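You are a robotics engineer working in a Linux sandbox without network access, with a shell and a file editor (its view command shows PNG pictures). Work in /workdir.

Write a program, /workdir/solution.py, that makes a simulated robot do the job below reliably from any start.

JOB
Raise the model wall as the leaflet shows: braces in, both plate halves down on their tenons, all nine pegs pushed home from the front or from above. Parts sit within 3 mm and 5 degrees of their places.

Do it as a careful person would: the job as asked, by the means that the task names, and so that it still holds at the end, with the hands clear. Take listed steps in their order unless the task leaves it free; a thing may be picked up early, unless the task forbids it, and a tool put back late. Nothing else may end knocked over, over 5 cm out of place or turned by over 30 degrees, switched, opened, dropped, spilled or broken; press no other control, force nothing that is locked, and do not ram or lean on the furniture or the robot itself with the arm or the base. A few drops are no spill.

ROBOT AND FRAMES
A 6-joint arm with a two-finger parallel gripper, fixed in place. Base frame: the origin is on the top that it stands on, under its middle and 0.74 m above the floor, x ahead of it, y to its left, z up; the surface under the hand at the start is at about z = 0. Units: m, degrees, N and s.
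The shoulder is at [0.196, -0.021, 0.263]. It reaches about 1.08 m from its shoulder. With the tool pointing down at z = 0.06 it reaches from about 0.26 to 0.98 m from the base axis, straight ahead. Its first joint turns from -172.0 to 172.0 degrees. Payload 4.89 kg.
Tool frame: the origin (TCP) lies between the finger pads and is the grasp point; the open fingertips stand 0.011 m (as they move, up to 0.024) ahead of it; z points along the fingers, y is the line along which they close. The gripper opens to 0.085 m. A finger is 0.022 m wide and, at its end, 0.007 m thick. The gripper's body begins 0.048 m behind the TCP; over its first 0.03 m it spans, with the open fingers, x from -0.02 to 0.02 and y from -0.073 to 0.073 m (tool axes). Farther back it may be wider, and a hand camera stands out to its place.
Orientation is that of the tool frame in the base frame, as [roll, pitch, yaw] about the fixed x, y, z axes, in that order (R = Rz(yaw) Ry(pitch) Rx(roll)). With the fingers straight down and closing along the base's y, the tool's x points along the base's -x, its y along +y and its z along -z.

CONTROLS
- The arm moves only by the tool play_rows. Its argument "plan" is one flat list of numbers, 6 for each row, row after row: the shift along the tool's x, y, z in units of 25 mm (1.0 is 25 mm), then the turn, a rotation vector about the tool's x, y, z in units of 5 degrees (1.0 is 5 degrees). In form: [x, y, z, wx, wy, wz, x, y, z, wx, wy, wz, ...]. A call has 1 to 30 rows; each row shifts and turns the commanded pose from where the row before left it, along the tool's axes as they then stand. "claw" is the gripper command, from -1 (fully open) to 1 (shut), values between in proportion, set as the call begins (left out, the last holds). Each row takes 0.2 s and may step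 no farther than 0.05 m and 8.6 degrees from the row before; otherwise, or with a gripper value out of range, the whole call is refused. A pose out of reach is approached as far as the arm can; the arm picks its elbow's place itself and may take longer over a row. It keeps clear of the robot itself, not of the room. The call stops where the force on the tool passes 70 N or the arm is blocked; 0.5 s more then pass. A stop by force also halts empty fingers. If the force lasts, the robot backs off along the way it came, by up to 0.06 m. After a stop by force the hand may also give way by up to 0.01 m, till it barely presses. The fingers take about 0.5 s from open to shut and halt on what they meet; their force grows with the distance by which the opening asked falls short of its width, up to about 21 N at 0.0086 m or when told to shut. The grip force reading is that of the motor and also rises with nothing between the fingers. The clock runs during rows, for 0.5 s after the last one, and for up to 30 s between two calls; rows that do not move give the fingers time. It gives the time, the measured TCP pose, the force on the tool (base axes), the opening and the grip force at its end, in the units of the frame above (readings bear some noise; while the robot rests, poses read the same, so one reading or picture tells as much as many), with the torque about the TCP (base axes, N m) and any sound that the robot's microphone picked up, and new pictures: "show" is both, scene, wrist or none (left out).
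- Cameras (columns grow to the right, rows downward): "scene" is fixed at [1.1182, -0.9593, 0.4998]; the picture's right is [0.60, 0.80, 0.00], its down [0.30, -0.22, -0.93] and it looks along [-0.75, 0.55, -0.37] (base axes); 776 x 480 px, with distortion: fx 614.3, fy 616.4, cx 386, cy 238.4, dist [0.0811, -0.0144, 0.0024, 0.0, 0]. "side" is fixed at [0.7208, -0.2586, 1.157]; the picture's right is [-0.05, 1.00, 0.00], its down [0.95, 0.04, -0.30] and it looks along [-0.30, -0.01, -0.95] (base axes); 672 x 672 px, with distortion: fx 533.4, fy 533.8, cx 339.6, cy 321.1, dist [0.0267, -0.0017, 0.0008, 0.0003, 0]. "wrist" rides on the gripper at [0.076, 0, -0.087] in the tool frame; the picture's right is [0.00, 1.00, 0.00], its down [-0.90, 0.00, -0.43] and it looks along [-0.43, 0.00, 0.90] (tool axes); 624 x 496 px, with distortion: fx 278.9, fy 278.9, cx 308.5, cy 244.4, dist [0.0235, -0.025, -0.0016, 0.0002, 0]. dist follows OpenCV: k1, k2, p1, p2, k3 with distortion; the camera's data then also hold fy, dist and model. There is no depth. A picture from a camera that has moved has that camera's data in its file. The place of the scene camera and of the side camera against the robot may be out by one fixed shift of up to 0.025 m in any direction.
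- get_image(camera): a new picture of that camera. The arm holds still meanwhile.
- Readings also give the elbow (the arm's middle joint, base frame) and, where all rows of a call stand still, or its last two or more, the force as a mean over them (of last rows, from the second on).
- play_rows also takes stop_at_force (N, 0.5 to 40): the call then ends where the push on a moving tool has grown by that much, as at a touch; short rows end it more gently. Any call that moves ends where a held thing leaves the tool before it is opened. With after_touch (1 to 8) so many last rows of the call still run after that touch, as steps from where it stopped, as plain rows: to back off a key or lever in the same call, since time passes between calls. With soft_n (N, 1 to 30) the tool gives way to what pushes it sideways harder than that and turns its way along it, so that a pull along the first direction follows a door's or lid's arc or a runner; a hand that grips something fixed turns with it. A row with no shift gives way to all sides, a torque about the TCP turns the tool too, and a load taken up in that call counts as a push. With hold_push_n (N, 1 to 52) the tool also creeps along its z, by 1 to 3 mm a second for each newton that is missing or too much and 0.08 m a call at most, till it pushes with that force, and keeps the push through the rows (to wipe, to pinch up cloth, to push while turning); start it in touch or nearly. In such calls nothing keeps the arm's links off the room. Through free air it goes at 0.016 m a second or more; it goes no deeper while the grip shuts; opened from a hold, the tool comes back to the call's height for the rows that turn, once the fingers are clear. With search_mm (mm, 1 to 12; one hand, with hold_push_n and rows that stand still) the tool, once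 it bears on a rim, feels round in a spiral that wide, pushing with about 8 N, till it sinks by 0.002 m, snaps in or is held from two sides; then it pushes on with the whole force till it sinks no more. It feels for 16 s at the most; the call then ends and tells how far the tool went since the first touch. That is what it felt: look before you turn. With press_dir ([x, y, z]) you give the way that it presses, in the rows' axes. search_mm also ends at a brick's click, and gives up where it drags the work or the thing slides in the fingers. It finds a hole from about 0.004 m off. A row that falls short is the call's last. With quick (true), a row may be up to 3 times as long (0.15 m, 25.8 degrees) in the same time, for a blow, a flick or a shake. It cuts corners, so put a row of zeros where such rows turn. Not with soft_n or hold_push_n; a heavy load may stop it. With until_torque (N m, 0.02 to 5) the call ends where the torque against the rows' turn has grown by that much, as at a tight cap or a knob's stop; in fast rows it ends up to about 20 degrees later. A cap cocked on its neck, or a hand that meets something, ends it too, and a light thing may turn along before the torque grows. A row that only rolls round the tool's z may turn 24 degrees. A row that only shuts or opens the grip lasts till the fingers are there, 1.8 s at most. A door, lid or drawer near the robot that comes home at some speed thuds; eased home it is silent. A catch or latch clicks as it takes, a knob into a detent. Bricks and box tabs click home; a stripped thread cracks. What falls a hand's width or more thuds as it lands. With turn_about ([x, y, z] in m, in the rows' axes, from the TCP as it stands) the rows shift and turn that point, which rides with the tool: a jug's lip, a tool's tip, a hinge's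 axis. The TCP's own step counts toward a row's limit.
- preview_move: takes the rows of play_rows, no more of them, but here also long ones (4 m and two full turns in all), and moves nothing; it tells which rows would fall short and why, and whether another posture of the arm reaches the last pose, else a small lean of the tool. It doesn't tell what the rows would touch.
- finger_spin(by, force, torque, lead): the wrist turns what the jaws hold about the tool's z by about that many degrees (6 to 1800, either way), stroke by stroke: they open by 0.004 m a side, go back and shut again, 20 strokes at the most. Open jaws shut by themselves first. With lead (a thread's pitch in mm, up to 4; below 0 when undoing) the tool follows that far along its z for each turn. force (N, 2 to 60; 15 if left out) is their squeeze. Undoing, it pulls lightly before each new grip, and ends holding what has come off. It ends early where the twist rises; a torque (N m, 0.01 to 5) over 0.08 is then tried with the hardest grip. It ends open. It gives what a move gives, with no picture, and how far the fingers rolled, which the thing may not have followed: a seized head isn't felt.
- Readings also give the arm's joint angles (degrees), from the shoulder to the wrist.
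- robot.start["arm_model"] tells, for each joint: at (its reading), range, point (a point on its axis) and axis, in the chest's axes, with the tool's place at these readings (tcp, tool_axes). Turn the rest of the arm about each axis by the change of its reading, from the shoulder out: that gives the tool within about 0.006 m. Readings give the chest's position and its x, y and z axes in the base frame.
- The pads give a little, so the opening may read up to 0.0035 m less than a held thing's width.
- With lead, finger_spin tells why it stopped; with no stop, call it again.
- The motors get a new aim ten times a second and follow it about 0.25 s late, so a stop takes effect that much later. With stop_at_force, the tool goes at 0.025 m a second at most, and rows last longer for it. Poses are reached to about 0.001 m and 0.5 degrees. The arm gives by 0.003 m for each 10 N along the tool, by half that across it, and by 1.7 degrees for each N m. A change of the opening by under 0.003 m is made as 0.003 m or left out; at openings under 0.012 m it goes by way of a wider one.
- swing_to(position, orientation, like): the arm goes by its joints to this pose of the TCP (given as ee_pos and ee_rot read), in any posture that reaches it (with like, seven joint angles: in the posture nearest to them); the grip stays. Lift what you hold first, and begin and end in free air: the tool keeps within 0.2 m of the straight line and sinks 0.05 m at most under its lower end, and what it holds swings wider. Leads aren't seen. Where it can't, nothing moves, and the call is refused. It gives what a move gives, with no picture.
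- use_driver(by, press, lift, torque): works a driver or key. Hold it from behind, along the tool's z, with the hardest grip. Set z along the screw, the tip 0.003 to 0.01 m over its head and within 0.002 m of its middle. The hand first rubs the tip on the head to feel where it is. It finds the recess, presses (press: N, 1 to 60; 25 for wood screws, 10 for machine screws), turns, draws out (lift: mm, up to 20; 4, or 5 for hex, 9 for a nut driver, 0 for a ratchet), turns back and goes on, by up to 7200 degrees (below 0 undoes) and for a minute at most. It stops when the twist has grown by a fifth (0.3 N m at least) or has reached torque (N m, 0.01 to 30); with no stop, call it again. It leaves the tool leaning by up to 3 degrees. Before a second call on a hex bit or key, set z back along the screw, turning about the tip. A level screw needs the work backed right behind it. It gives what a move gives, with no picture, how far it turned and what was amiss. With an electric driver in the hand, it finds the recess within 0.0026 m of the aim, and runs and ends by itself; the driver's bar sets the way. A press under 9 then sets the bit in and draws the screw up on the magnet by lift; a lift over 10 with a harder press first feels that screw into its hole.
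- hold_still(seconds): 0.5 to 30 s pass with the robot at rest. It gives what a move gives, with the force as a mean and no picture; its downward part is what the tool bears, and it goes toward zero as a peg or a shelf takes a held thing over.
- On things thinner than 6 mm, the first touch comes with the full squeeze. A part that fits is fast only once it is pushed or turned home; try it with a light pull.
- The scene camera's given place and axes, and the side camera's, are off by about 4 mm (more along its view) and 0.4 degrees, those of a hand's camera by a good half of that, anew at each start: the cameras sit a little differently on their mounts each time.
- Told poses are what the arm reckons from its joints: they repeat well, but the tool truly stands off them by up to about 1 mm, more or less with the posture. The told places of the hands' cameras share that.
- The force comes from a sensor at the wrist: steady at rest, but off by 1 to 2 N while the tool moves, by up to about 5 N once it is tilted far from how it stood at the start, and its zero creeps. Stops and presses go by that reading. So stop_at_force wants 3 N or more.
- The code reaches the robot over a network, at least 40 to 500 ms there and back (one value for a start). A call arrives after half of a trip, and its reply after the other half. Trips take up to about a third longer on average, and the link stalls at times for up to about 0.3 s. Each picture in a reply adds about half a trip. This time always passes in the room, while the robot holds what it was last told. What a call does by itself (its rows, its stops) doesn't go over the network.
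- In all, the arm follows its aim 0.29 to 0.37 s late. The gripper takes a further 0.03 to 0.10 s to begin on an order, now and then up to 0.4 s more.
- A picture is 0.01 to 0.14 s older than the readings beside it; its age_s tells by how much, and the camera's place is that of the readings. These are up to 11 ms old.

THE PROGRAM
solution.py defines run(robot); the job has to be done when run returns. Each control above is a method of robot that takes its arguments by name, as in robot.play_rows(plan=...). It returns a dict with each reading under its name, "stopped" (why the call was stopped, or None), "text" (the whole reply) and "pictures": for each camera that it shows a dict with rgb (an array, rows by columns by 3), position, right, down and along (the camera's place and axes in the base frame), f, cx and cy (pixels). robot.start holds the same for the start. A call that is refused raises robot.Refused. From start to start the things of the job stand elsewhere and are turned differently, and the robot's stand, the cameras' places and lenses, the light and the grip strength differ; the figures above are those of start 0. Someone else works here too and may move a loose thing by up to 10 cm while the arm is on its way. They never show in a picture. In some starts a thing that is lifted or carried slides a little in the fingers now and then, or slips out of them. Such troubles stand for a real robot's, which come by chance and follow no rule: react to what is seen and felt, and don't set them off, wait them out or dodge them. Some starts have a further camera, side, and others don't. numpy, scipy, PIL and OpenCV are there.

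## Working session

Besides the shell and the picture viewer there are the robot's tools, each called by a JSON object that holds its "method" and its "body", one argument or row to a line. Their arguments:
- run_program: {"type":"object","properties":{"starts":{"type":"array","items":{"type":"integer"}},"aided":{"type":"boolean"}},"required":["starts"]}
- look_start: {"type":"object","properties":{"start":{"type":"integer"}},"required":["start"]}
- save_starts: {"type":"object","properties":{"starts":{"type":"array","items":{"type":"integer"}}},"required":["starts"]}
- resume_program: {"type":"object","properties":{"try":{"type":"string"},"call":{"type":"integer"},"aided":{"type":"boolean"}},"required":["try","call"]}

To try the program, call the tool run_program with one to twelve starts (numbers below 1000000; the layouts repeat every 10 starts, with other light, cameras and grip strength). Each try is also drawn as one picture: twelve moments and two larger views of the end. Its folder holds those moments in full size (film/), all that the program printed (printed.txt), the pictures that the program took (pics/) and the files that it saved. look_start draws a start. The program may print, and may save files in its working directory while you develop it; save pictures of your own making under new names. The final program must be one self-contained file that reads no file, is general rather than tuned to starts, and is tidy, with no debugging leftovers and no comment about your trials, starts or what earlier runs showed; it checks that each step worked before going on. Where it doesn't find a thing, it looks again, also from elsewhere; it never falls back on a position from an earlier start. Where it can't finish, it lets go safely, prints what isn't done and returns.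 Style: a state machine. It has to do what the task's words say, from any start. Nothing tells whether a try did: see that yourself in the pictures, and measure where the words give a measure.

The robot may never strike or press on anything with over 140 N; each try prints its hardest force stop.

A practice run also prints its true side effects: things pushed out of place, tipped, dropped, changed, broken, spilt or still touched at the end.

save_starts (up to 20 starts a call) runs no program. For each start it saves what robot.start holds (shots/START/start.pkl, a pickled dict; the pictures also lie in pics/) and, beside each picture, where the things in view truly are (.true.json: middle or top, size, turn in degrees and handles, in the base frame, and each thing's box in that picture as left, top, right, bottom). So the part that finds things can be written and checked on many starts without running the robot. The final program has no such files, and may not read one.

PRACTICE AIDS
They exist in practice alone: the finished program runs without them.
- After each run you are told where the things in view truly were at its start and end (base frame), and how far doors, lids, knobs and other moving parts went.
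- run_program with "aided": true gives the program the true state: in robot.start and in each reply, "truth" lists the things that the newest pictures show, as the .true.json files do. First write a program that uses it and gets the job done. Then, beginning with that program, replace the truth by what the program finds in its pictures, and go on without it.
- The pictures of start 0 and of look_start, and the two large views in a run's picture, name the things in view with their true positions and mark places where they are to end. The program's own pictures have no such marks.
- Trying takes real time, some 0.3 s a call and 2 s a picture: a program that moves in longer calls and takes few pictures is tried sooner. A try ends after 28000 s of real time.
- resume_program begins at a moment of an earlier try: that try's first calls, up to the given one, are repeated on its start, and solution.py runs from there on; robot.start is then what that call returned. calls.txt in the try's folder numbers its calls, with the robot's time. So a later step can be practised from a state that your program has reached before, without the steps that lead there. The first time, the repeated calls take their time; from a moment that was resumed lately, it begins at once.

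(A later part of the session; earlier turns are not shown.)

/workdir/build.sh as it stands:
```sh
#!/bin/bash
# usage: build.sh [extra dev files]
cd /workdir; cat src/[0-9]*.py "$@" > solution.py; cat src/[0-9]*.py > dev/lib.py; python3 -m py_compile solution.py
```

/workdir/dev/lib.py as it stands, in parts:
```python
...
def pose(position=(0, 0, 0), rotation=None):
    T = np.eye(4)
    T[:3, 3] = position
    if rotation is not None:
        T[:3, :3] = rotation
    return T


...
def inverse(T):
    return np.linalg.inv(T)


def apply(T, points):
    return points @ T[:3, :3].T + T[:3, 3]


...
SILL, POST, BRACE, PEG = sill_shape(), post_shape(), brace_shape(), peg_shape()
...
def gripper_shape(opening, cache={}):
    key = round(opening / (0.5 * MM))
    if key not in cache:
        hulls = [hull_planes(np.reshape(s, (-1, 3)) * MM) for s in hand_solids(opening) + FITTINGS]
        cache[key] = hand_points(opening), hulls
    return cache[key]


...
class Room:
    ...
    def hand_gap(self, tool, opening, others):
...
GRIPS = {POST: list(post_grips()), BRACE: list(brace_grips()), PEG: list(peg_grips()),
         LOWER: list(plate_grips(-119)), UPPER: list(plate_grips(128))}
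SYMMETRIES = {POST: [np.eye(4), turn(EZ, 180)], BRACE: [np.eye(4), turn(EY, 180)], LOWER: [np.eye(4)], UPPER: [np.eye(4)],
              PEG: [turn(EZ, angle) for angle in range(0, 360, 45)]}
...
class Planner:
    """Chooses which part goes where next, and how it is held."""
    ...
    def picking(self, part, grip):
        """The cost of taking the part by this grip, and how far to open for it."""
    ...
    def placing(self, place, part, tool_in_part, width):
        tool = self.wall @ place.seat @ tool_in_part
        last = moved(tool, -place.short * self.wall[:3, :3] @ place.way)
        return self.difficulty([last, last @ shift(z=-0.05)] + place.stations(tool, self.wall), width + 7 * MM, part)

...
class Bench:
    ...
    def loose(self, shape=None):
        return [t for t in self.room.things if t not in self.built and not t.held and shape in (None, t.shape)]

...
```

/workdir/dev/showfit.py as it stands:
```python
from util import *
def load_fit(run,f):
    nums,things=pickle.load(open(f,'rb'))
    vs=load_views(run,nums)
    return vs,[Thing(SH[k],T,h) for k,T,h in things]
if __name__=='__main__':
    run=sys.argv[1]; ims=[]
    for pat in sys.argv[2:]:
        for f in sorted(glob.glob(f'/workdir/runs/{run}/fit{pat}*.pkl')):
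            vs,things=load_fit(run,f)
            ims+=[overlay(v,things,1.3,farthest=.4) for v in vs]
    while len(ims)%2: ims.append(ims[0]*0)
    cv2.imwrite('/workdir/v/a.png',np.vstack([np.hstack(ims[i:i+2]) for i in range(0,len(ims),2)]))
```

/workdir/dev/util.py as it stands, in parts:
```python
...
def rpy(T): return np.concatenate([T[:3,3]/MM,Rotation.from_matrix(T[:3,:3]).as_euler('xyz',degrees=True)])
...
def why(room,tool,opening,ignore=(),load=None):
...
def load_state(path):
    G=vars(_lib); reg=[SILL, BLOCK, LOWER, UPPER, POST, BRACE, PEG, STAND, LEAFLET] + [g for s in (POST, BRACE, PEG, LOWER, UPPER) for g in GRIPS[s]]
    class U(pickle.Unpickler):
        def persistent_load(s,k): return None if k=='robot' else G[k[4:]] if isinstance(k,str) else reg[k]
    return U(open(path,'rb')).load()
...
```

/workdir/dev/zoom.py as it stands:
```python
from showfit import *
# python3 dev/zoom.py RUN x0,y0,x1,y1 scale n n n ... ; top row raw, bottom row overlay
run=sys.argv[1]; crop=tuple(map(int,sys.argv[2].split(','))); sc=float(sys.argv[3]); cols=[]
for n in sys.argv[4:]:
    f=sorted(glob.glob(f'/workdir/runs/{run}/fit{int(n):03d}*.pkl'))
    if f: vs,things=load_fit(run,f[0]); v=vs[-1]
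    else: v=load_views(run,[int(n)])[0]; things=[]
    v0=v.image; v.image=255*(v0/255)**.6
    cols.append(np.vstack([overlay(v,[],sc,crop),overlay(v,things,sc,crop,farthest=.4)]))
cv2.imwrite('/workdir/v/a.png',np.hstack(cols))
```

```bash
cd /workdir; cat runs/025_start24/printed.txt | cut -c1-220 | head -220
```

```text
choose [brace 4] call 231 t 419
sight_tenons [the lower plate half] call 231 t 419
    fit wall v[0, 1] [ 0.7 -0.1 -0.2 -0.1 -0.   0.1] s0.68 n3102 
    fit post v[0, 1] [ 0.  -0.   0.1 -0.  -0.  -0.2] s0.80 n716 [ 0.   0.   0.1  0.   0.  -0.2]
    fit brace v[0, 1] [ 0.4 -0.   0.4 -0.1  1.4 -0.4] s0.74 n519 [ 1.1 -0.3 -0.8 -0.1  1.4 -0.4]
    fit brace v[0, 1] [-0.8 -0.2  0.8 -0.  -1.3 -0.6] s0.80 n521 [-1.5  0.4 -0.3  0.  -1.3 -0.6]
    fit post v[0, 1] [ 0.1 -0.1  0.2 -0.1 -0.1  0.1] s0.84 n716 [ 0.1 -0.1  0.2 -0.1 -0.1  0.1]
approach [the lower plate half] call 235 t 424
    fit lower v[2] [-0.5 -0.4  0.3  0.3 -0.1 -0. ] s0.98 n324 
grasp [the lower plate half] call 238 t 434
    width 43.9 cost 0.0
lift [the lower plate half] call 240 t 440
    fit lower held v[3] [ 0.1  0.3  0.1  0.   0.1 -0.1] s0.83 n180 
carry [the lower plate half] call 242 t 443
    fit lower held v[4] [-0.   0.   0.1  0.1  0.   0. ] s0.78 n181 
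    fit wall v[4] [ 0.4 -0.  -0.4 -0.  -0.   0. ] s0.76 n793 
present [the lower plate half] call 244 t 449
    fit lower held v[5] [ 0.  -0.   0.   0.1  0.1  0. ] s0.77 n182 
    fit wall v[4, 5] [ 0.4 -0.  -0.4 -0.  -0.   0. ] s0.76 n793 
insert [the lower plate half] call 245 t 454
    feed 30.6 | 24.1:-1,0,2 24.2:1,3,10
    fit lower held v[6] [-0.   0.  -0.1 -0.1  0.3 -0. ] s0.81 n184 
    lacking 1.2
release [the lower plate half] call 261 t 471
check [the lower plate half] call 263 t 475
    fit wall v[8] [ 0.8 -0.5 -0.1  0.2  0.3  0. ] s0.83 n865 
    fit lower v[8] [ 0.3  0.9 -1.3 -0.1 -0.3  0.1] s0.94 n645 [ 0.1  1.4  0.5 -0.1 -0.3  0.2]
    lacking 0.5
choose [the lower plate half] call 265 t 480
sight_tenons [the upper plate half] call 265 t 480
    fit wall v[9, 10] [ 0.6  0.1 -0.4 -0.   0.1 -0.3] s0.71 n2519 
    fit brace v[9, 10] [ 0.2 -0.2  0.   0.4  1.4  0.7] s0.75 n490 [ 0.9  0.2 -1.2  0.4  1.4  0.7]
    fit brace v[9, 10] [-0.6 -0.5  0.9  0.1 -1.3  0.5] s0.82 n506 [-1.2 -1.  -0.3  0.1 -1.3  0.5]
    fit post v[9, 10] [ 0.1  0.2  0.3  0.1 -0.   0.8] s0.84 n661 [0.1 0.2 0.3 0.1 0.  0.8]
approach [the upper plate half] call 269 t 486
    fit upper v[11] [ 0.8  1.  -0.3 -0.   0.1 -0. ] s0.91 n336 
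grasp [the upper plate half] call 272 t 493
    width 43.9 cost 0.2
lift [the upper plate half] call 274 t 499
    fit upper held v[12] [ 0.   0.5  0.2  0.1  0.1 -0.4] s0.87 n126 
carry [the upper plate half] call 276 t 502
    fit upper held v[13] [ 0.  -0.1 -0.1 -0.  -0.6  0.2] s0.78 n125 
    fit wall v[13] [ 0.3  0.1 -0.3 -0.2 -0.1 -0.4] s0.82 n691 
present [the upper plate half] call 278 t 509
    fit upper held v[14] [-0.  -0.  -0.1 -0.   0.1  0. ] s0.66 n125 
    fit upper held v[14] [ 0.6  0.7 -3.2  0.2 -1.6 -0.4] s0.69 n98 
    fit upper held v[14] [ 2.6  0.7 -3.   0.2 -1.5 -0.3] s0.63 n98 
    fit wall v[13, 14] [ 0.3  0.1 -0.3 -0.2 -0.1 -0.4] s0.82 n690 
insert [the upper plate half] call 279 t 514
    feed 34.1 | 7.5:0,0,2 10.5:0,0,0 23.8:-1,0,4 24.1:0,2,11
    fit upper held v[15] [-0.1 -0.5  3.7 -0.2 -0.2  0.5] s0.78 n124 
    lacking -0.1
release [the upper plate half] call 295 t 531
check [the upper plate half] call 297 t 535
    fit wall v[17] [ 0.5  0.1  0.  -0.   0.1 -0.1] s0.86 n917 
    fit upper v[17] [ 0.5  0.6  0.4  0.1 -0.  -0.4] s0.89 n626 [ 0.3  1.5  0.4  0.1  0.  -0.5]
    lacking 0.4
choose [the upper plate half] call 299 t 540
approach [peg 1] call 299 t 540
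    fit block v[18] [ 0.2 -0.6  0.5 -0.1 -0.2  0. ] s0.87 n887 
grasp [peg 1] call 302 t 550
    width 12.9 cost 0.6
lift [peg 1] call 304 t 556
    fit peg held v[19] [-0.7  0.3  0.9 -0.1 -1.2  0. ] s0.82 n123 
carry [peg 1] call 306 t 559
    fit peg held v[20] [ 0.2  0.  -0.3  0.1 -0.4 -0. ] s0.85 n122 
    fit wall v[20] [-0.1  2.9  0.2 -0.  -0.  -0.8] s0.85 n276 
    fit upper v[20] [ 0.4 -0.5 -0.1 -0.5 -0.1 -0.1] s0.97 n186 [ 0.4 -0.3 -0.4 -0.5 -0.1 -0.1]
present [peg 1] call 309 t 568
    fit peg held v[21] [ 0.9 -0.  -1.2  0.5  2.6  0.2] s0.84 n125 
    fit wall v[20, 21] [ 0.   2.9  0.  -0.1  0.1 -0.8] s0.83 n467 
    fit upper v[20, 21] [ 0.2 -0.6 -0.  -0.7 -0.1 -0. ] s0.98 n346 [ 0.2 -0.5 -0.2 -0.7 -0.1  0. ]
insert [peg 1] call 310 t 570
    feed 32.9 | 33.4:0,0,0
    fit peg held v[22] [-0.2  0.   0.1 -0.   0.9  0.1] s0.87 n64 
    lacking 13.5
release [peg 1] call 327 t 588
check [peg 1] call 329 t 593
    fit wall v[23] [-0.1  1.1  1.8 -0.1 -0.1  0.3] s0.71 n354 
    fit upper v[23] [ 0.3 -1.8 -0.8  0.2 -0.5 -1. ] s0.96 n165 [ 0.3  0.9 -2.1  0.2 -0.5 -1. ]
    fit peg v[23] [-0.2 -0.3 -0.6 -2.  -0.5 -0.5] s0.84 n119 [-0.4  3.  10.4 -2.  -0.5 -0.5]
    lacking 12.8
choose [peg 1] call 329 t 593
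press [peg 1] call 329 t 593
    feed 34.8 | 22.7:1,0,8 22.8:2,1,13 22.9:3,2,18 23.0:6,0,26 23.1:4,0,31 23.2:6,0,38 23.3:7,0,44 23.4:8,1,49
    lacking 12.8
check [peg 1] call 350 t 619
    fit wall v[25] [-1.   1.7 -0.1  0.  -0.  -0.5] s0.89 n220 
    fit upper v[25] [ 0.6  0.1 -0.2  0.3 -0.2 -0. ] s0.98 n172 [ 0.6  0.2 -0.7  0.3 -0.2  0. ]
    fit peg v[25] [ 0.  -0.  -1.2 -0.6 -0.3  0.6] s0.78 n86 [ 0.4  0.6 -2.  -0.6 -0.3  0.6]
    lacking -1.2
choose [peg 1] call 350 t 619
approach [peg 2] call 350 t 619
    fit block v[26] [-0.4 -0.  -0.3  0.  -0.1  0.1] s0.81 n1015 
grasp [peg 2] call 354 t 631
    width 12.9 cost 0.6
lift [peg 2] call 356 t 636
    fit peg held v[27] [-0.1  0.3  0.1 -0.1 -1.4  0.1] s0.83 n122 
carry [peg 2] call 358 t 640
   ! 360 t: 643.6 | ee_pos: [0.3101, 0.2992, 0.2458] | ee_rot: [179.2, 0.3, -91.5] | ft_force: [0.2, -0.5, 1.2] | moment: [0.06, 0.03, -0.02] | grip_width: 0.0 | gripper_force: 17.5 | joint angles: [29.6, -10.0, 0.0, 129
Setback in carry: the part slipped out of the fingers
recover [peg 2] call 360 t 644
search [peg 2] call 360 t 644
    fit block v[28] [ 0.1  0.3 -0.4  0.2  0.2 -0.1] s0.88 n1138 
    fit block v[29] [ 0.4  0.2 -0.2  0.   0.1  0.1] s0.90 n609 
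choose [peg 2] call 370 t 658
approach [peg 2] call 370 t 658
    fit block v[33] [-0.5 -0.5  0.4 -0.2 -0.3 -0. ] s0.82 n927 
grasp [peg 2] call 374 t 674
    width 12.9 cost 0.7
lift [peg 2] call 376 t 680
    fit peg held v[34] [-0.1  0.3  0.  -0.1 -1.4 -0. ] s0.80 n120 
carry [peg 2] call 378 t 683
    fit peg held v[35] [-0.5  0.   2.3  0.2 -1.  -0.1] s0.88 n119 
    fit wall v[35] [-0.3  1.4 -0.4 -0.  -0.2 -0.5] s0.76 n245 
    fit upper v[35] [-0.1 -0.1  0.2 -0.1 -0.  -0. ] s0.99 n171 [-0.1  0.   0.1 -0.1  0.   0. ]
present [peg 2] call 381 t 692
    fit peg held v[36] [ 0.4 -0.1 -0.7 -0.2  2.6  0.1] s0.93 n125 
    fit wall v[35, 36] [-0.7  1.1 -0.7 -0.2  0.  -0.5] s0.78 n506 
    fit upper v[35, 36] [-0.  -0.2  0.  -0.3  0.   0. ] s1.00 n324 [ 0.  -0.3  0.  -0.3  0.   0. ]
insert [peg 2] call 382 t 694
    feed 33.1 | 33.1:0,0,1
    fit peg held v[37] [ 0.5 -0.  -0.7  0.2  0.   0.1] s0.89 n66 
    lacking 14.7
release [peg 2] call 403 t 717
check [peg 2] call 405 t 721
    fit wall v[38] [-1.   0.3 -1.3 -0.  -0.2  0.1] s0.59 n421 
    fit upper v[38] [ 0.6 -0.6  0.9  0.1 -0.  -0.6] s1.00 n167 [ 0.6  1.1  0.8  0.1  0.  -0.6]
    fit peg v[38] [ -0.2   0.  -12.9  -0.2   0.9  -0. ] s0.77 n102 [ 1.3  0.9  2.8 -0.2  0.9  0. ]
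    lacking 1.9
choose [peg 2] call 405 t 721
press [peg 2] call 405 t 721
    feed 23.9 | 12.1:0,1,2 12.2:2,1,8 12.3:2,2,14 12.3:4,3,21 12.4:6,4,27 12.6:7,5,35 12.6:8,5,40 12.7:8,5,47 12.7:8,6,53
    lacking 1.9
check [peg 2] call 422 t 742
    fit wall v[40] [ 0.   0.6 -0.2 -0.  -0.1 -0.4] s0.99 n152 
    fit upper v[40] [-0.  -0.   0.2  0.  -0.2 -0. ] s0.99 n152 [ 0.   0.  -0.3  0.  -0.2  0. ]
    fit peg v[40] [-0.4  0.2  0.3 -0.2 -0.1  0.9] s0.80 n94 [-0.5  0.3  0.1 -0.2 -0.1  0.9]
    lacking 0.3
choose [peg 2] call 422 t 742
approach [peg 3] call 422 t 742
    fit block v[41] [ 0.5  0.1 -0.2 -0.1 -0.1 -0.1] s0.82 n804 
grasp [peg 3] call 425 t 750
    width 12.9 cost 0.8
lift [peg 3] call 427 t 756
    fit peg held v[42] [ 0.2  0.2 -1.1 -0.  -1.6  0.2] s0.76 n120 
carry [peg 3] call 429 t 759
    fit peg held v[43] [-0.3  0.1  0.5 -0.1  0.3  0.2] s0.84 n123 
    fit wall v[43] [ 0.2  0.2 -0.2 -0.2 -0.1  0.1] s0.79 n1114 
    fit lower v[43] [ 0.1  0.2 -0.   0.2 -0.  -0.1] s0.88 n442 [ 0.1  0.   0.   0.2  0.  -0.1]
present [peg 3] call 431 t 766
    fit peg held v[44] [-0.3  0.   0.3 -0.1  3.   0.1] s0.92 n124 
    fit wall v[43, 44] [ 0.3  0.2 -0.2 -0.1 -0.   0.1] s0.75 n2103 
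    fit lower v[43, 44] [ 0.1  0.2  0.   0.1 -0.1 -0.2] s0.88 n852 [ 0.1 -0.1  0.1  0.1 -0.1 -0.2]
insert [peg 3] call 432 t 768
    feed 33.2 | 33.7:0,0,0
    fit peg held v[45] [ 0.7 -0.1 -1.   0.7  0.   0.1] s0.91 n65 
    lacking 14.5
release [peg 3] call 455 t 794
check [peg 3] call 457 t 798
    fit wall v[46] [ 0.5  0.4 -0.2 -0.1 -0.1  0. ] s0.79 n1219 
    fit lower v[46] [ 0.1  0.2 -0.1  0.1 -0.  -0.1] s0.89 n437 [ 0.1  0.   0.   0.1  0.  -0.1]
    fit peg v[46] [-0.1 -1.6  0.1  0.6 -0.3  0.3] s0.72 n110 [  0.4 -15.7  -0.5   0.6  -0.3   0.3]
    lacking 16.1
choose [peg 3] call 457 t 798
press [peg 3] call 457 t 798
    feed 38.1 | 29.9:0,-1,1 33.0:-1,-4,1 34.4:-1,-10,3 35.7:-1,-13,4 36.5:-1,-17,5 37.1:-1,-20,5 37.7:-1,-22,5
    lacking 16.1
check [peg 3] call 480 t 826
    fit wall v[48] [ 0.3  0.7 -0.1 -0.2 -0.   0. ] s0.85 n1058 
    fit lower v[48] [ 0.3  0.3 -0.1  0.1 -0.1 -0.3] s0.92 n423 [ 0.3 -0.2  0.1  0.1 -0.1 -0.3]
    fit peg v[48] [ 0.2 -1.3 -0.2 -0.3 -0.1 -0.2] s0.65 n102 [ 0.4 -0.5 -0.1 -0.3 -0.1 -0.2]
    lacking 1.3
choose [peg 3] call 480 t 826
approach [peg 4] call 480 t 826
    fit block v[49] [-0.4 -0.   0.2  0.2  0.2  0. ] s0.87 n705 
grasp [peg 4] call 484 t 837
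    width 12.9 cost 0.8
lift [peg 4] call 486 t 843
    fit peg held v[50] [-0.4  0.3  0.3 -0.3 -1.5  0. ] s0.83 n122 
carry [peg 4] call 488 t 846
    fit peg held v[51] [ 1.   0.  -1.1  0.2 -0.2  0.1] s0.78 n120 
    fit wall v[51] [-0.2  0.2 -0.2 -0.   0.1  0.1] s0.84 n1439 
    fit lower v[51] [ 0.   1.   0.1 -0.3 -0.   0. ] s0.89 n204 [ 0.   1.   0.2 -0.3  0.   0. ]
present [peg 4] call 491 t 857
    fit peg held v[52] [-0.5  0.   0.6  0.3  3.4  0. ] s0.87 n125 
    fit wall v[51, 52] [-0.2  0.  -0.2  0.1  0.1  0.1] s0.78 n2755 
    fit lower v[51, 52] [-0.4  1.8  0.5  0.3 -0.   0. ] s0.92 n394 [-0.4  1.8  0.5  0.3  0.   0. ]
insert [peg 4] call 492 t 859
    feed 32.9 | 16.8:2,0,0 24.1:0,0,0 29.2:1,-1,0 32.5:1,0,0
    fit peg held v[53] [-0.5 -0.   0.4  0.9  0.4  0.3] s0.83 n66 
    lacking 14.1
release [peg 4] call 508 t 876
check [peg 4] call 510 t 881
    fit wall v[54] [-0.4 -0.   0.1  0.1  0.1  0.1] s0.78 n1428 
    fit lower v[54] [-0.3  1.7  0.3  0.1 -0.  -0.1] s0.88 n221 [-0.3  1.5  0.4  0.1  0.  -0.1]
    fit peg v[54] [ 0.1 -0.2 -0.4  0.2  1.1 -0. ] s0.77 n106 [ -0.2 -12.6  -0.2   0.2   1.1   0. ]
    lacking 14.3
choose [peg 4] call 510 t 881
press [peg 4] call 510 t 881
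    feed 36.3 | 29.1:0,-2,0 30.3:1,-6,1 31.3:-1,-10,1 32.2:0,-15,2 32.9:0,-18,2 33.7:-1,-25,5 34.4:-1,-30,6 34.9:0,-34,6 35.4:0,-37,6 35.6:-2,-38,6 35.9:-2,-41,6
    lacking 14.3
check [peg 4] call 536 t 912
    fit wall v[56] [-0.2 -0.3 -0.1  0.2  0.1  0.1] s0.83 n1299 
    fit lower v[56] [-0.5  1.7  0.2 -0.1 -0.1  0.1] s0.92 n175 [-0.5  1.9  0.4 -0.1 -0.1  0.1]
    fit peg v[56] [ 0.3 -0.6 -0.   0.4 -0.7  0.6] s0.80 n102 [ 0.2  1.1 -0.2  0.4 -0.7  0.6]
    lacking 0.6
choose [peg 4] call 536 t 912
approach [peg 5] call 536 t 912
    fit block v[57] [-0.1 -0.2 -0.1 -0.1 -0.1  0. ] s0.85 n606 
grasp [peg 5] call 540 t 925
    width 12.9 cost 0.8
lift [peg 5] call 542 t 931
    fit peg held v[58] [-0.6  0.3  0.5 -0.3 -1.3  0. ] s0.80 n123 
carry [peg 5] call 544 t 934
    fit peg held v[59] [ 0.2  0.  -0.2  0.1 -0.1  0. ] s0.80 n122 
    fit wall v[59] [-0.4 -0.1 -0.   0.1  0.  -0. ] s0.83 n1439 
    fit lower v[59] [ 0.4  0.6  0.1 -0.4  0.  -0.2] s0.77 n186 [ 0.4  0.2  0.1 -0.4  0.  -0.2]
present [peg 5] call 547 t 946
    fit peg held v[60] [ 0.6  0.  -0.7  0.  -0.7 -0.2] s0.87 n118 
```

```bash
cd /workdir; cat runs/025_start24/printed.txt | cut -c1-260 | sed -n 220,330p; tail -25 runs/025_start24/calls.txt | cut -c1-200; ls runs/027_start24
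```

```text
    fit peg held v[60] [ 0.6  0.  -0.7  0.  -0.7 -0.2] s0.87 n118 
    fit wall v[59, 60] [-0.3  0.  -0.1  0.1 -0.  -0.1] s0.79 n2798 
    fit lower v[59, 60] [ 0.2  0.8  0.3 -0.1  0.1 -0.1] s0.77 n361 [ 0.2  0.5  0.2 -0.1  0.1 -0.1]
insert [peg 5] call 548 t 949
    feed 33.0 | 11.9:-2,0,0 14.9:0,0,0 21.6:0,-1,0 26.4:1,-3,1 27.0:-1,-7,1 28.5:0,-12,3
    fit peg held v[61] [ 0.3  0.  -0.9  0.6  0.1  0.2] s0.88 n71 
    lacking 19.5
release [peg 5] call 566 t 968
check [peg 5] call 568 t 973
    fit wall v[62] [-0.3 -0.5 -0.1  0.2 -0.  -0. ] s0.79 n1514 
    fit lower v[62] [-0.3  0.   0.5 -0.2  0.2 -0.1] s0.73 n232 [-0.3 -0.1  0.1 -0.2  0.2 -0.1]
    fit peg v[62] [ 0.3  2.4  0.1  0.6 -1.6  3.1] s0.32 n102 [  3.5 -17.8  -0.2   0.6  -1.6   3.1]
Setback in check: peg 5 doesn't show where it belongs
    lacking 20.3
recover [peg 5] call 568 t 973
finish [peg 5] call 568 t 973
Not done: peg 5, peg 6, peg 7, peg 8, peg 9
544 934.1 s get_image
545 934.7 s preview_move
546 941.4 s play_rows
547 946.1 s play_rows
548 948.7 s play_rows
549 950.5 s play_rows
550 951.6 s play_rows
551 952.9 s play_rows
552 954.0 s play_rows
553 955.1 s play_rows
554 956.2 s play_rows
555 957.3 s play_rows
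556 958.4 s play_rows
557 959.5 s play_rows
558 960.5 s play_rows
559 961.6 s play_rows
560 962.7 s play_rows
561 963.8 s play_rows
562 964.9 s play_rows
563 966.0 s play_rows
564 967.1 s play_rows
565 967.2 s get_image
566 968.3 s play_rows
567 970.4 s play_rows
568 972.7 s play_rows
calls.txt
film
film.png
fit000_x.pkl
fit001_x.pkl
fit002_x.pkl
fit003_x.pkl
fit004_x.pkl
fit005_x.pkl
fit006_x.pkl
pics
printed.txt
solution.py
view000.pkl
view001.pkl
view002.pkl
view003.pkl
view004.pkl
view005.pkl
view006.pkl
```

View /workdir/runs/025_start24/film.png

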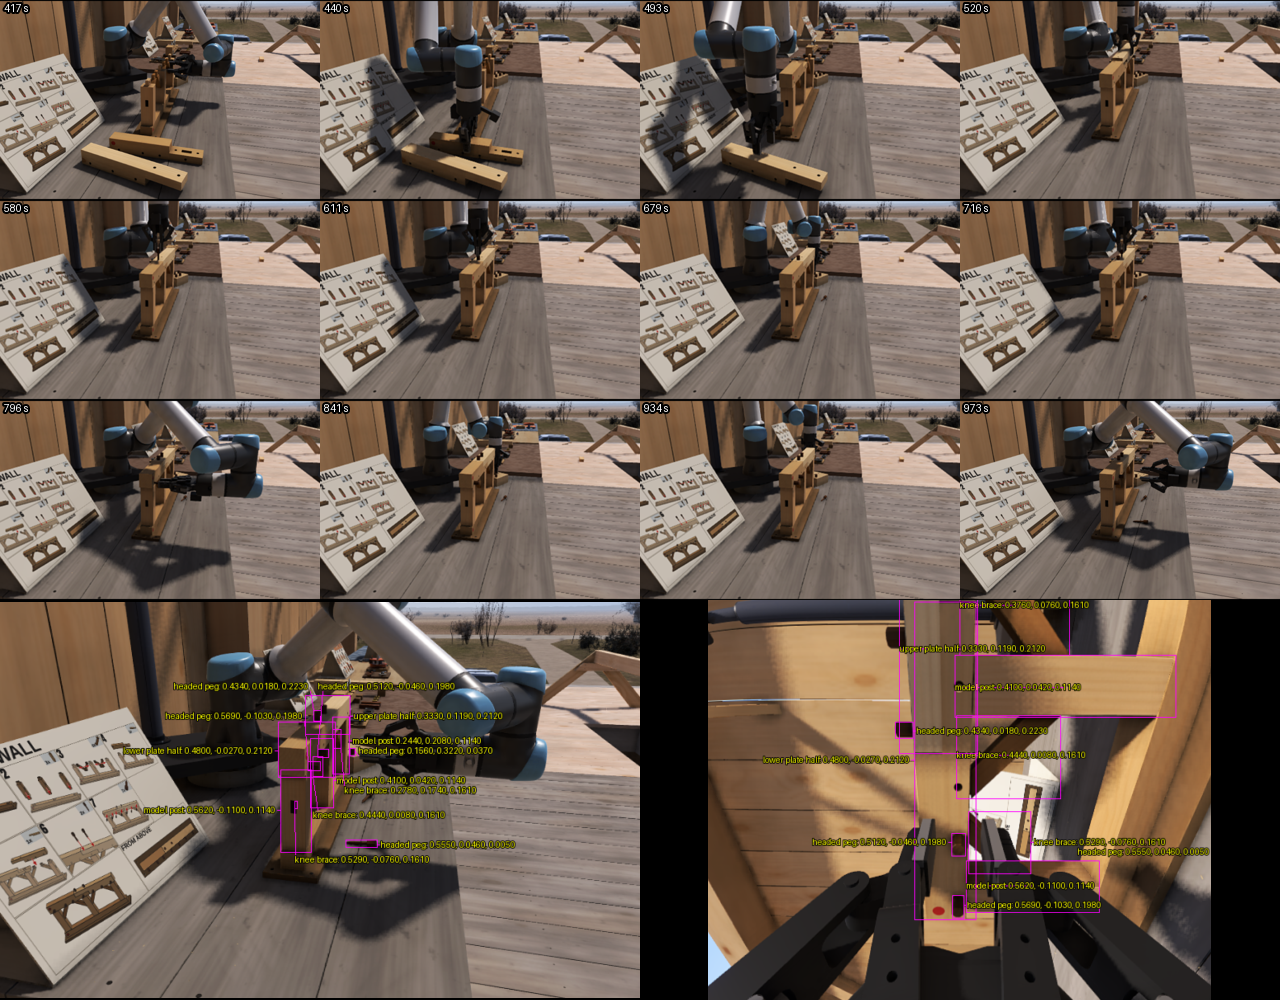

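```bash
cd /workdir; export OMP_NUM_THREADS=1 OPENBLAS_NUM_THREADS=1; ./build.sh; python3 dev/zoom.py 025_start24 270,190,350,330 4 42 43 44 52 60
```

```text
(no output)
```

View /workdir/v/a.png

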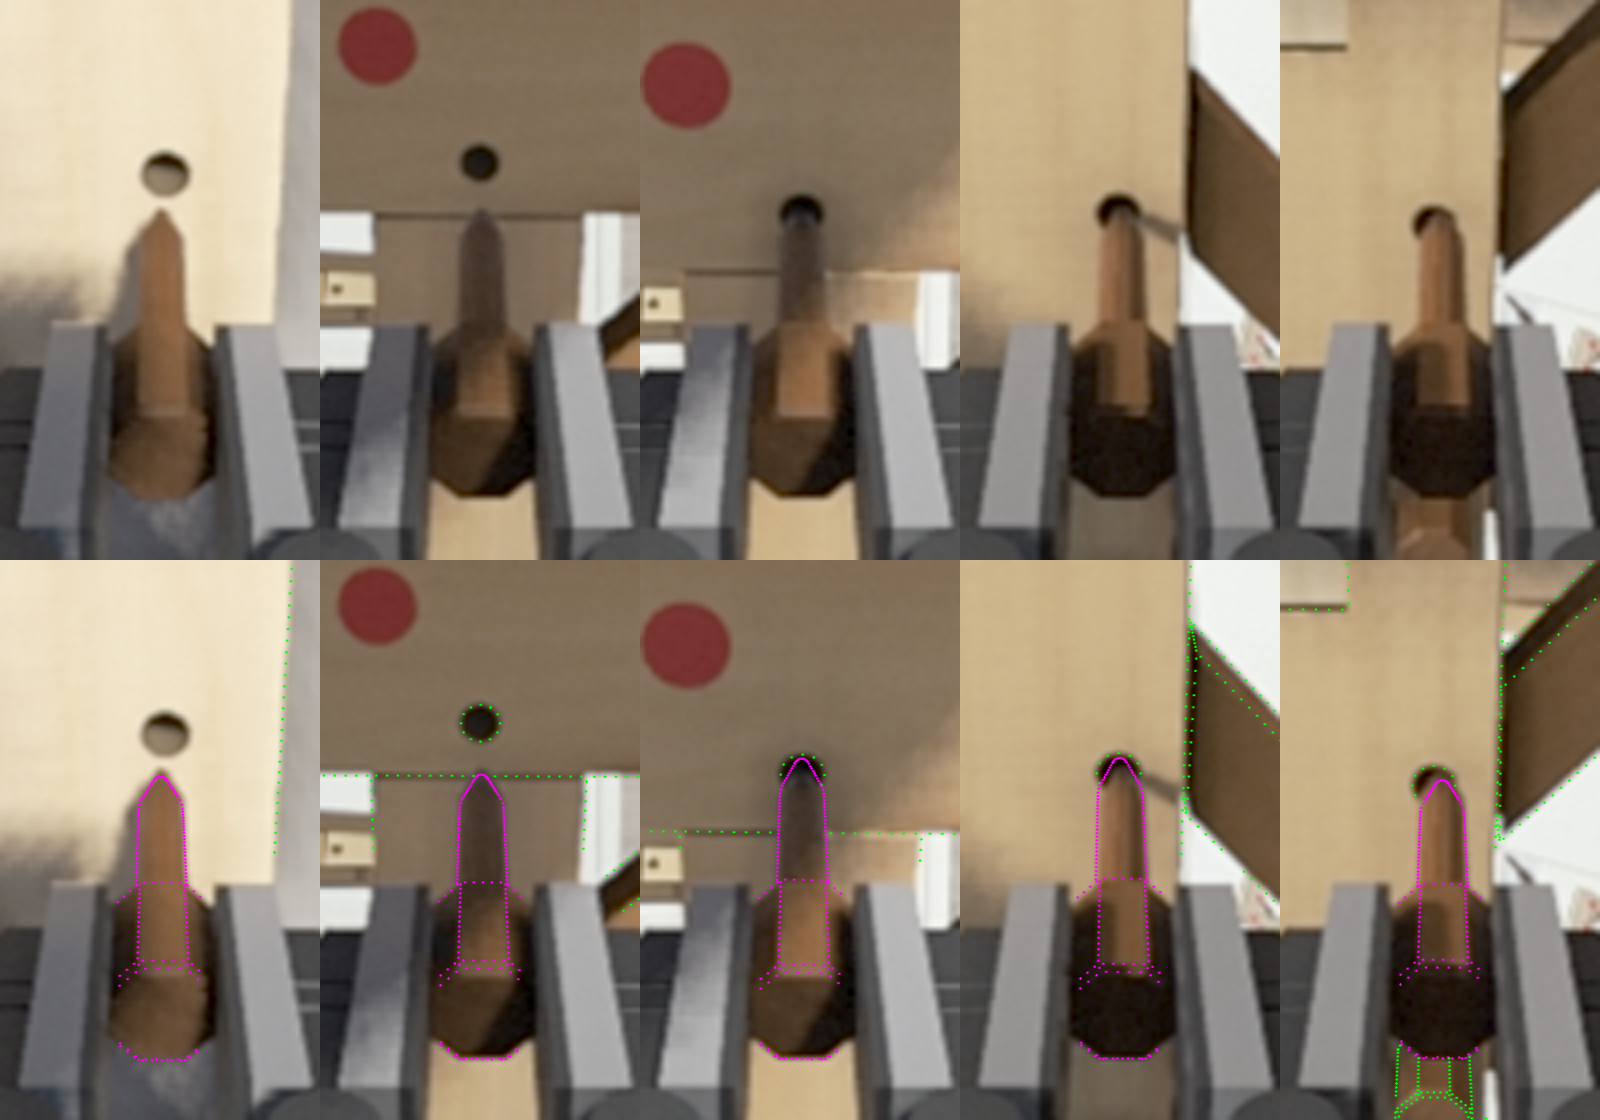

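```bash
cd /workdir; export OMP_NUM_THREADS=1 OPENBLAS_NUM_THREADS=1; cat > dev/t24.py <<'E'
from showfit import *
b=load_state('runs/025_start24/state0422.pkl'); room=b.room; W=b.bench.wall
pl=Planner(room,W)
for peg in [t for t in b.bench.loose(PEG) if t not in b.bench.stocked]:
    print(rpy(inverse(W)@peg.pose), apply(peg.pose,PEG.corners)[:,2].min())
    for g in GRIPS[PEG]:
        tool=peg.pose@g.taking
        if tool[2,2]<-.4:
            lowest=apply(tool, gripper_shape(g.width)[0])[:, 2].min() - apply(peg.pose, PEG.corners)[:, 2].min()
            print(g.cost,np.round(tool[:3,2],2),round(lowest*1e3,1),round(room.hand_gap(tool,g.width+.014,[peg])*1e3,1),pl.picking(peg,g),why(room,tool,g.width+.009,[peg]), [round(pl.placing(b.places[-6],peg,s@g.pose,g.width),1) for s in SYMMETRIES[PEG]])
E
python3 dev/t24.py
```

```text
[169.671 -91.969   6.08    0.62   84.693 -16.632] -0.0009777713844421167
4 [ 0.41 -0.77 -0.49] -28.8 -26.8 (inf, 0.0) ([51, 43, 124, 132, 143, 131], np.float64(-26.8), [(np.float64(-26.8), 'hand-block'), (np.float64(-26.8), 'hand-brace')]) [np.float64(0.1), np.float64(0.2), inf, inf, np.float64(0.3), np.float64(0.2), np.float64(0.3), 0.0]
6 [ 0.19 -0.37 -0.91] 3.4 6.0 (inf, 0.0) ([35, 28, 139, 164, 115, 98], np.float64(-17.7), [(np.float64(-17.7), 'arm-upper'), (np.float64(5.7), 'hand-block')]) [np.float64(0.2), inf, inf, inf, inf, np.float64(0.4), 0.0, 0.0]
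6 [ 0.08 -0.15 -0.99] 3.6 6.3 (inf, 0.0) ([25, 25, 143, 168, 100, 87], np.float64(-6.4), [(np.float64(-6.4), 'arm-upper'), (np.float64(5.9), 'hand-block')]) [np.float64(0.6), inf, inf, inf, inf, 0.0, 0.0, 0.0]
6 [-0.04  0.08 -1.  ] 1.9 4.5 (inf, 0.0) ([14, 23, 145, 167, 85, 76], np.float64(-3.4), [(np.float64(-3.4), 'arm-upper'), (np.float64(4.2), 'hand-block')]) [inf, inf, inf, inf, inf, np.float64(0.9), 0.0, np.float64(0.6)]
6 [-0.34 -0.68 -0.65] -4.4 -6.9 (inf, 0.0) ([33, 40, 109, 104, 112, 90], np.float64(-5.3), [(np.float64(-5.3), 'hand-block'), (np.float64(-5.3), 'hand-brace')]) [inf, inf, inf, inf, np.float64(0.4), 0.0, 0.0, np.float64(0.2)]
6 [-0.51 -0.49 -0.7 ] -4.2 -6.7 (inf, 0.0) ([27, 39, 109, 104, 102, 85], np.float64(-5.1), [(np.float64(-5.1), 'hand-block'), (np.float64(-5.1), 'hand-brace')]) [inf, inf, inf, inf, 0.0, 0.0, 0.0, np.float64(0.6)]
6 [-0.66 -0.27 -0.7 ] -5.9 -8.4 (inf, 0.0) ([20, 38, 110, 103, 92, 81], np.float64(-6.9), [(np.float64(-6.9), 'hand-block'), (np.float64(-6.9), 'hand-brace')]) [inf, inf, inf, inf, np.float64(0.9), 0.0, np.float64(0.6), inf]
2 [ 0.71 -0.53 -0.46] -9.3 -11.9 (inf, 0.0) ([55, 53, 138, 189, 153, -35], np.float64(-66.9), [(np.float64(-44.9), 'arm-post'), (np.float64(-33.3), 'arm-upper')]) [0.0, np.float64(0.2), np.float64(0.8), inf, inf, np.float64(0.7), np.float64(0.2), 0.0]
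5 [ 0.75 -0.11 -0.66] -4.4 -6.8 (inf, 0.0) ([42, 65, 150, 251, 125, -73], np.float64(-142.7), [(np.float64(-47.6), 'self'), (np.float64(-21.7), 'arm-upper')]) [0.0, np.float64(0.2), inf, inf, inf, inf, inf, 0.0]
5 [ 0.69  0.14 -0.71] -4.2 -6.6 (inf, 0.0) ([24, 75, 155, 275, 99, -89], -1000.0, [(np.float64(-46.9), 'self'), (np.float64(-42.6), 'arm-post')]) [0.0, np.float64(0.7), inf, inf, inf, inf, inf, 0.0]
5 [ 0.59  0.39 -0.71] -5.9 -8.4 (inf, 0.0) ([0, 89, 160, 289, 68, -107], -1000.0, [(np.float64(-89.8), 'self'), (np.float64(-35.4), 'arm-peg')]) [np.float64(0.6), inf, inf, inf, inf, inf, np.float64(0.9), 0.0]
1 [ 0.41 -0.77 -0.49] -4.1 -1.8 (inf, 0.0) ([51, 43, 124, 132, 143, -49], np.float64(-19.7), [(np.float64(-6.6), 'self'), (np.float64(-1.9), 'hand-block')]) [np.float64(0.1), np.float64(0.2), np.float64(1.1), inf, np.float64(0.3), np.float64(0.1), 0.0, 0.0]
2 [ 0.36 -0.7  -0.62] -3.0 -0.6 (inf, 0.0) ([48, 39, 129, 144, 137, -59], np.float64(-0.8), [(np.float64(-0.8), 'hand-block'), (np.float64(-0.8), 'hand-brace')]) [np.float64(0.2), np.float64(0.8), inf, inf, np.float64(0.7), np.float64(0.2), 0.0, 0.0]
5 [ 0.19 -0.37 -0.91] 3.4 6.0 (inf, 0.0) ([35, 28, 139, 164, 115, -82], np.float64(-17.7), [(np.float64(-17.7), 'arm-upper'), (np.float64(5.7), 'hand-block')]) [np.float64(0.2), inf, inf, inf, inf, inf, 0.0, 0.0]
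5 [ 0.08 -0.15 -0.99] 3.6 6.3 (inf, 0.0) ([25, 25, 143, 168, 100, -93], np.float64(-6.4), [(np.float64(-6.4), 'arm-upper'), (np.float64(5.9), 'hand-block')]) [np.float64(0.7), inf, inf, inf, inf, inf, 0.0, 0.0]
5 [-0.04  0.08 -1.  ] 1.9 4.5 (inf, 0.0) ([14, 23, 145, 167, 85, -104], np.float64(-3.4), [(np.float64(-3.4), 'arm-upper'), (np.float64(4.2), 'hand-block')]) [inf, inf, inf, inf, inf, np.float64(0.9), 0.0, np.float64(0.6)]
2 [ 0.03 -0.89 -0.46] -9.4 -12.1 (inf, 0.0) ([45, 45, 109, 102, 131, -79], np.float64(-10.5), [(np.float64(-10.5), 'hand-block'), (np.float64(-10.5), 'hand-brace')]) [np.float64(0.8), inf, inf, np.float64(0.7), np.float64(0.2), 0.0, 0.0, np.float64(0.2)]
5 [-0.34 -0.68 -0.65] -4.4 -6.9 (inf, 0.0) ([33, 40, 109, 104, 112, -90], np.float64(-5.3), [(np.float64(-5.3), 'hand-block'), (np.float64(-5.3), 'hand-brace')]) [inf, inf, inf, inf, inf, 0.0, 0.0, np.float64(0.2)]
5 [-0.51 -0.49 -0.7 ] -4.2 -6.7 (inf, 0.0) ([27, 39, 109, 104, 102, -95], np.float64(-5.1), [(np.float64(-5.1), 'hand-block'), (np.float64(-5.1), 'hand-brace')]) [inf, inf, inf, inf, inf, 0.0, 0.0, np.float64(0.7)]
5 [-0.66 -0.27 -0.7 ] -5.9 -8.4 (inf, 0.0) ([20, 38, 110, 103, 92, -99], np.float64(-6.9), [(np.float64(-6.9), 'hand-block'), (np.float64(-6.9), 'hand-brace')]) [inf, inf, inf, inf, np.float64(0.9), 0.0, np.float64(0.6), inf]
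6 [ 0.75 -0.11 -0.66] -4.4 -6.8 (inf, 0.0) ([42, 65, 150, 251, 125, 107], np.float64(-142.7), [(np.float64(-47.6), 'self'), (np.float64(-23.0), 'hand-post')]) [0.0, np.float64(0.2), inf, inf, inf, inf, np.float64(0.4), 0.0]
6 [ 0.69  0.14 -0.71] -4.2 -6.6 (inf, 0.0) ([24, 75, 155, 275, 99, 91], -1000.0, [(np.float64(-46.9), 'self'), (np.float64(-42.6), 'arm-post')]) [0.0, np.float64(0.6), inf, inf, inf, inf, 0.0, 0.0]
6 [ 0.59  0.39 -0.71] -5.9 -8.4 (inf, 0.0) ([0, 89, 160, 289, 68, 73], -1000.0, [(np.float64(-89.8), 'self'), (np.float64(-35.4), 'arm-peg')]) [np.float64(0.6), inf, inf, inf, inf, inf, np.float64(0.9), 0.0]
```

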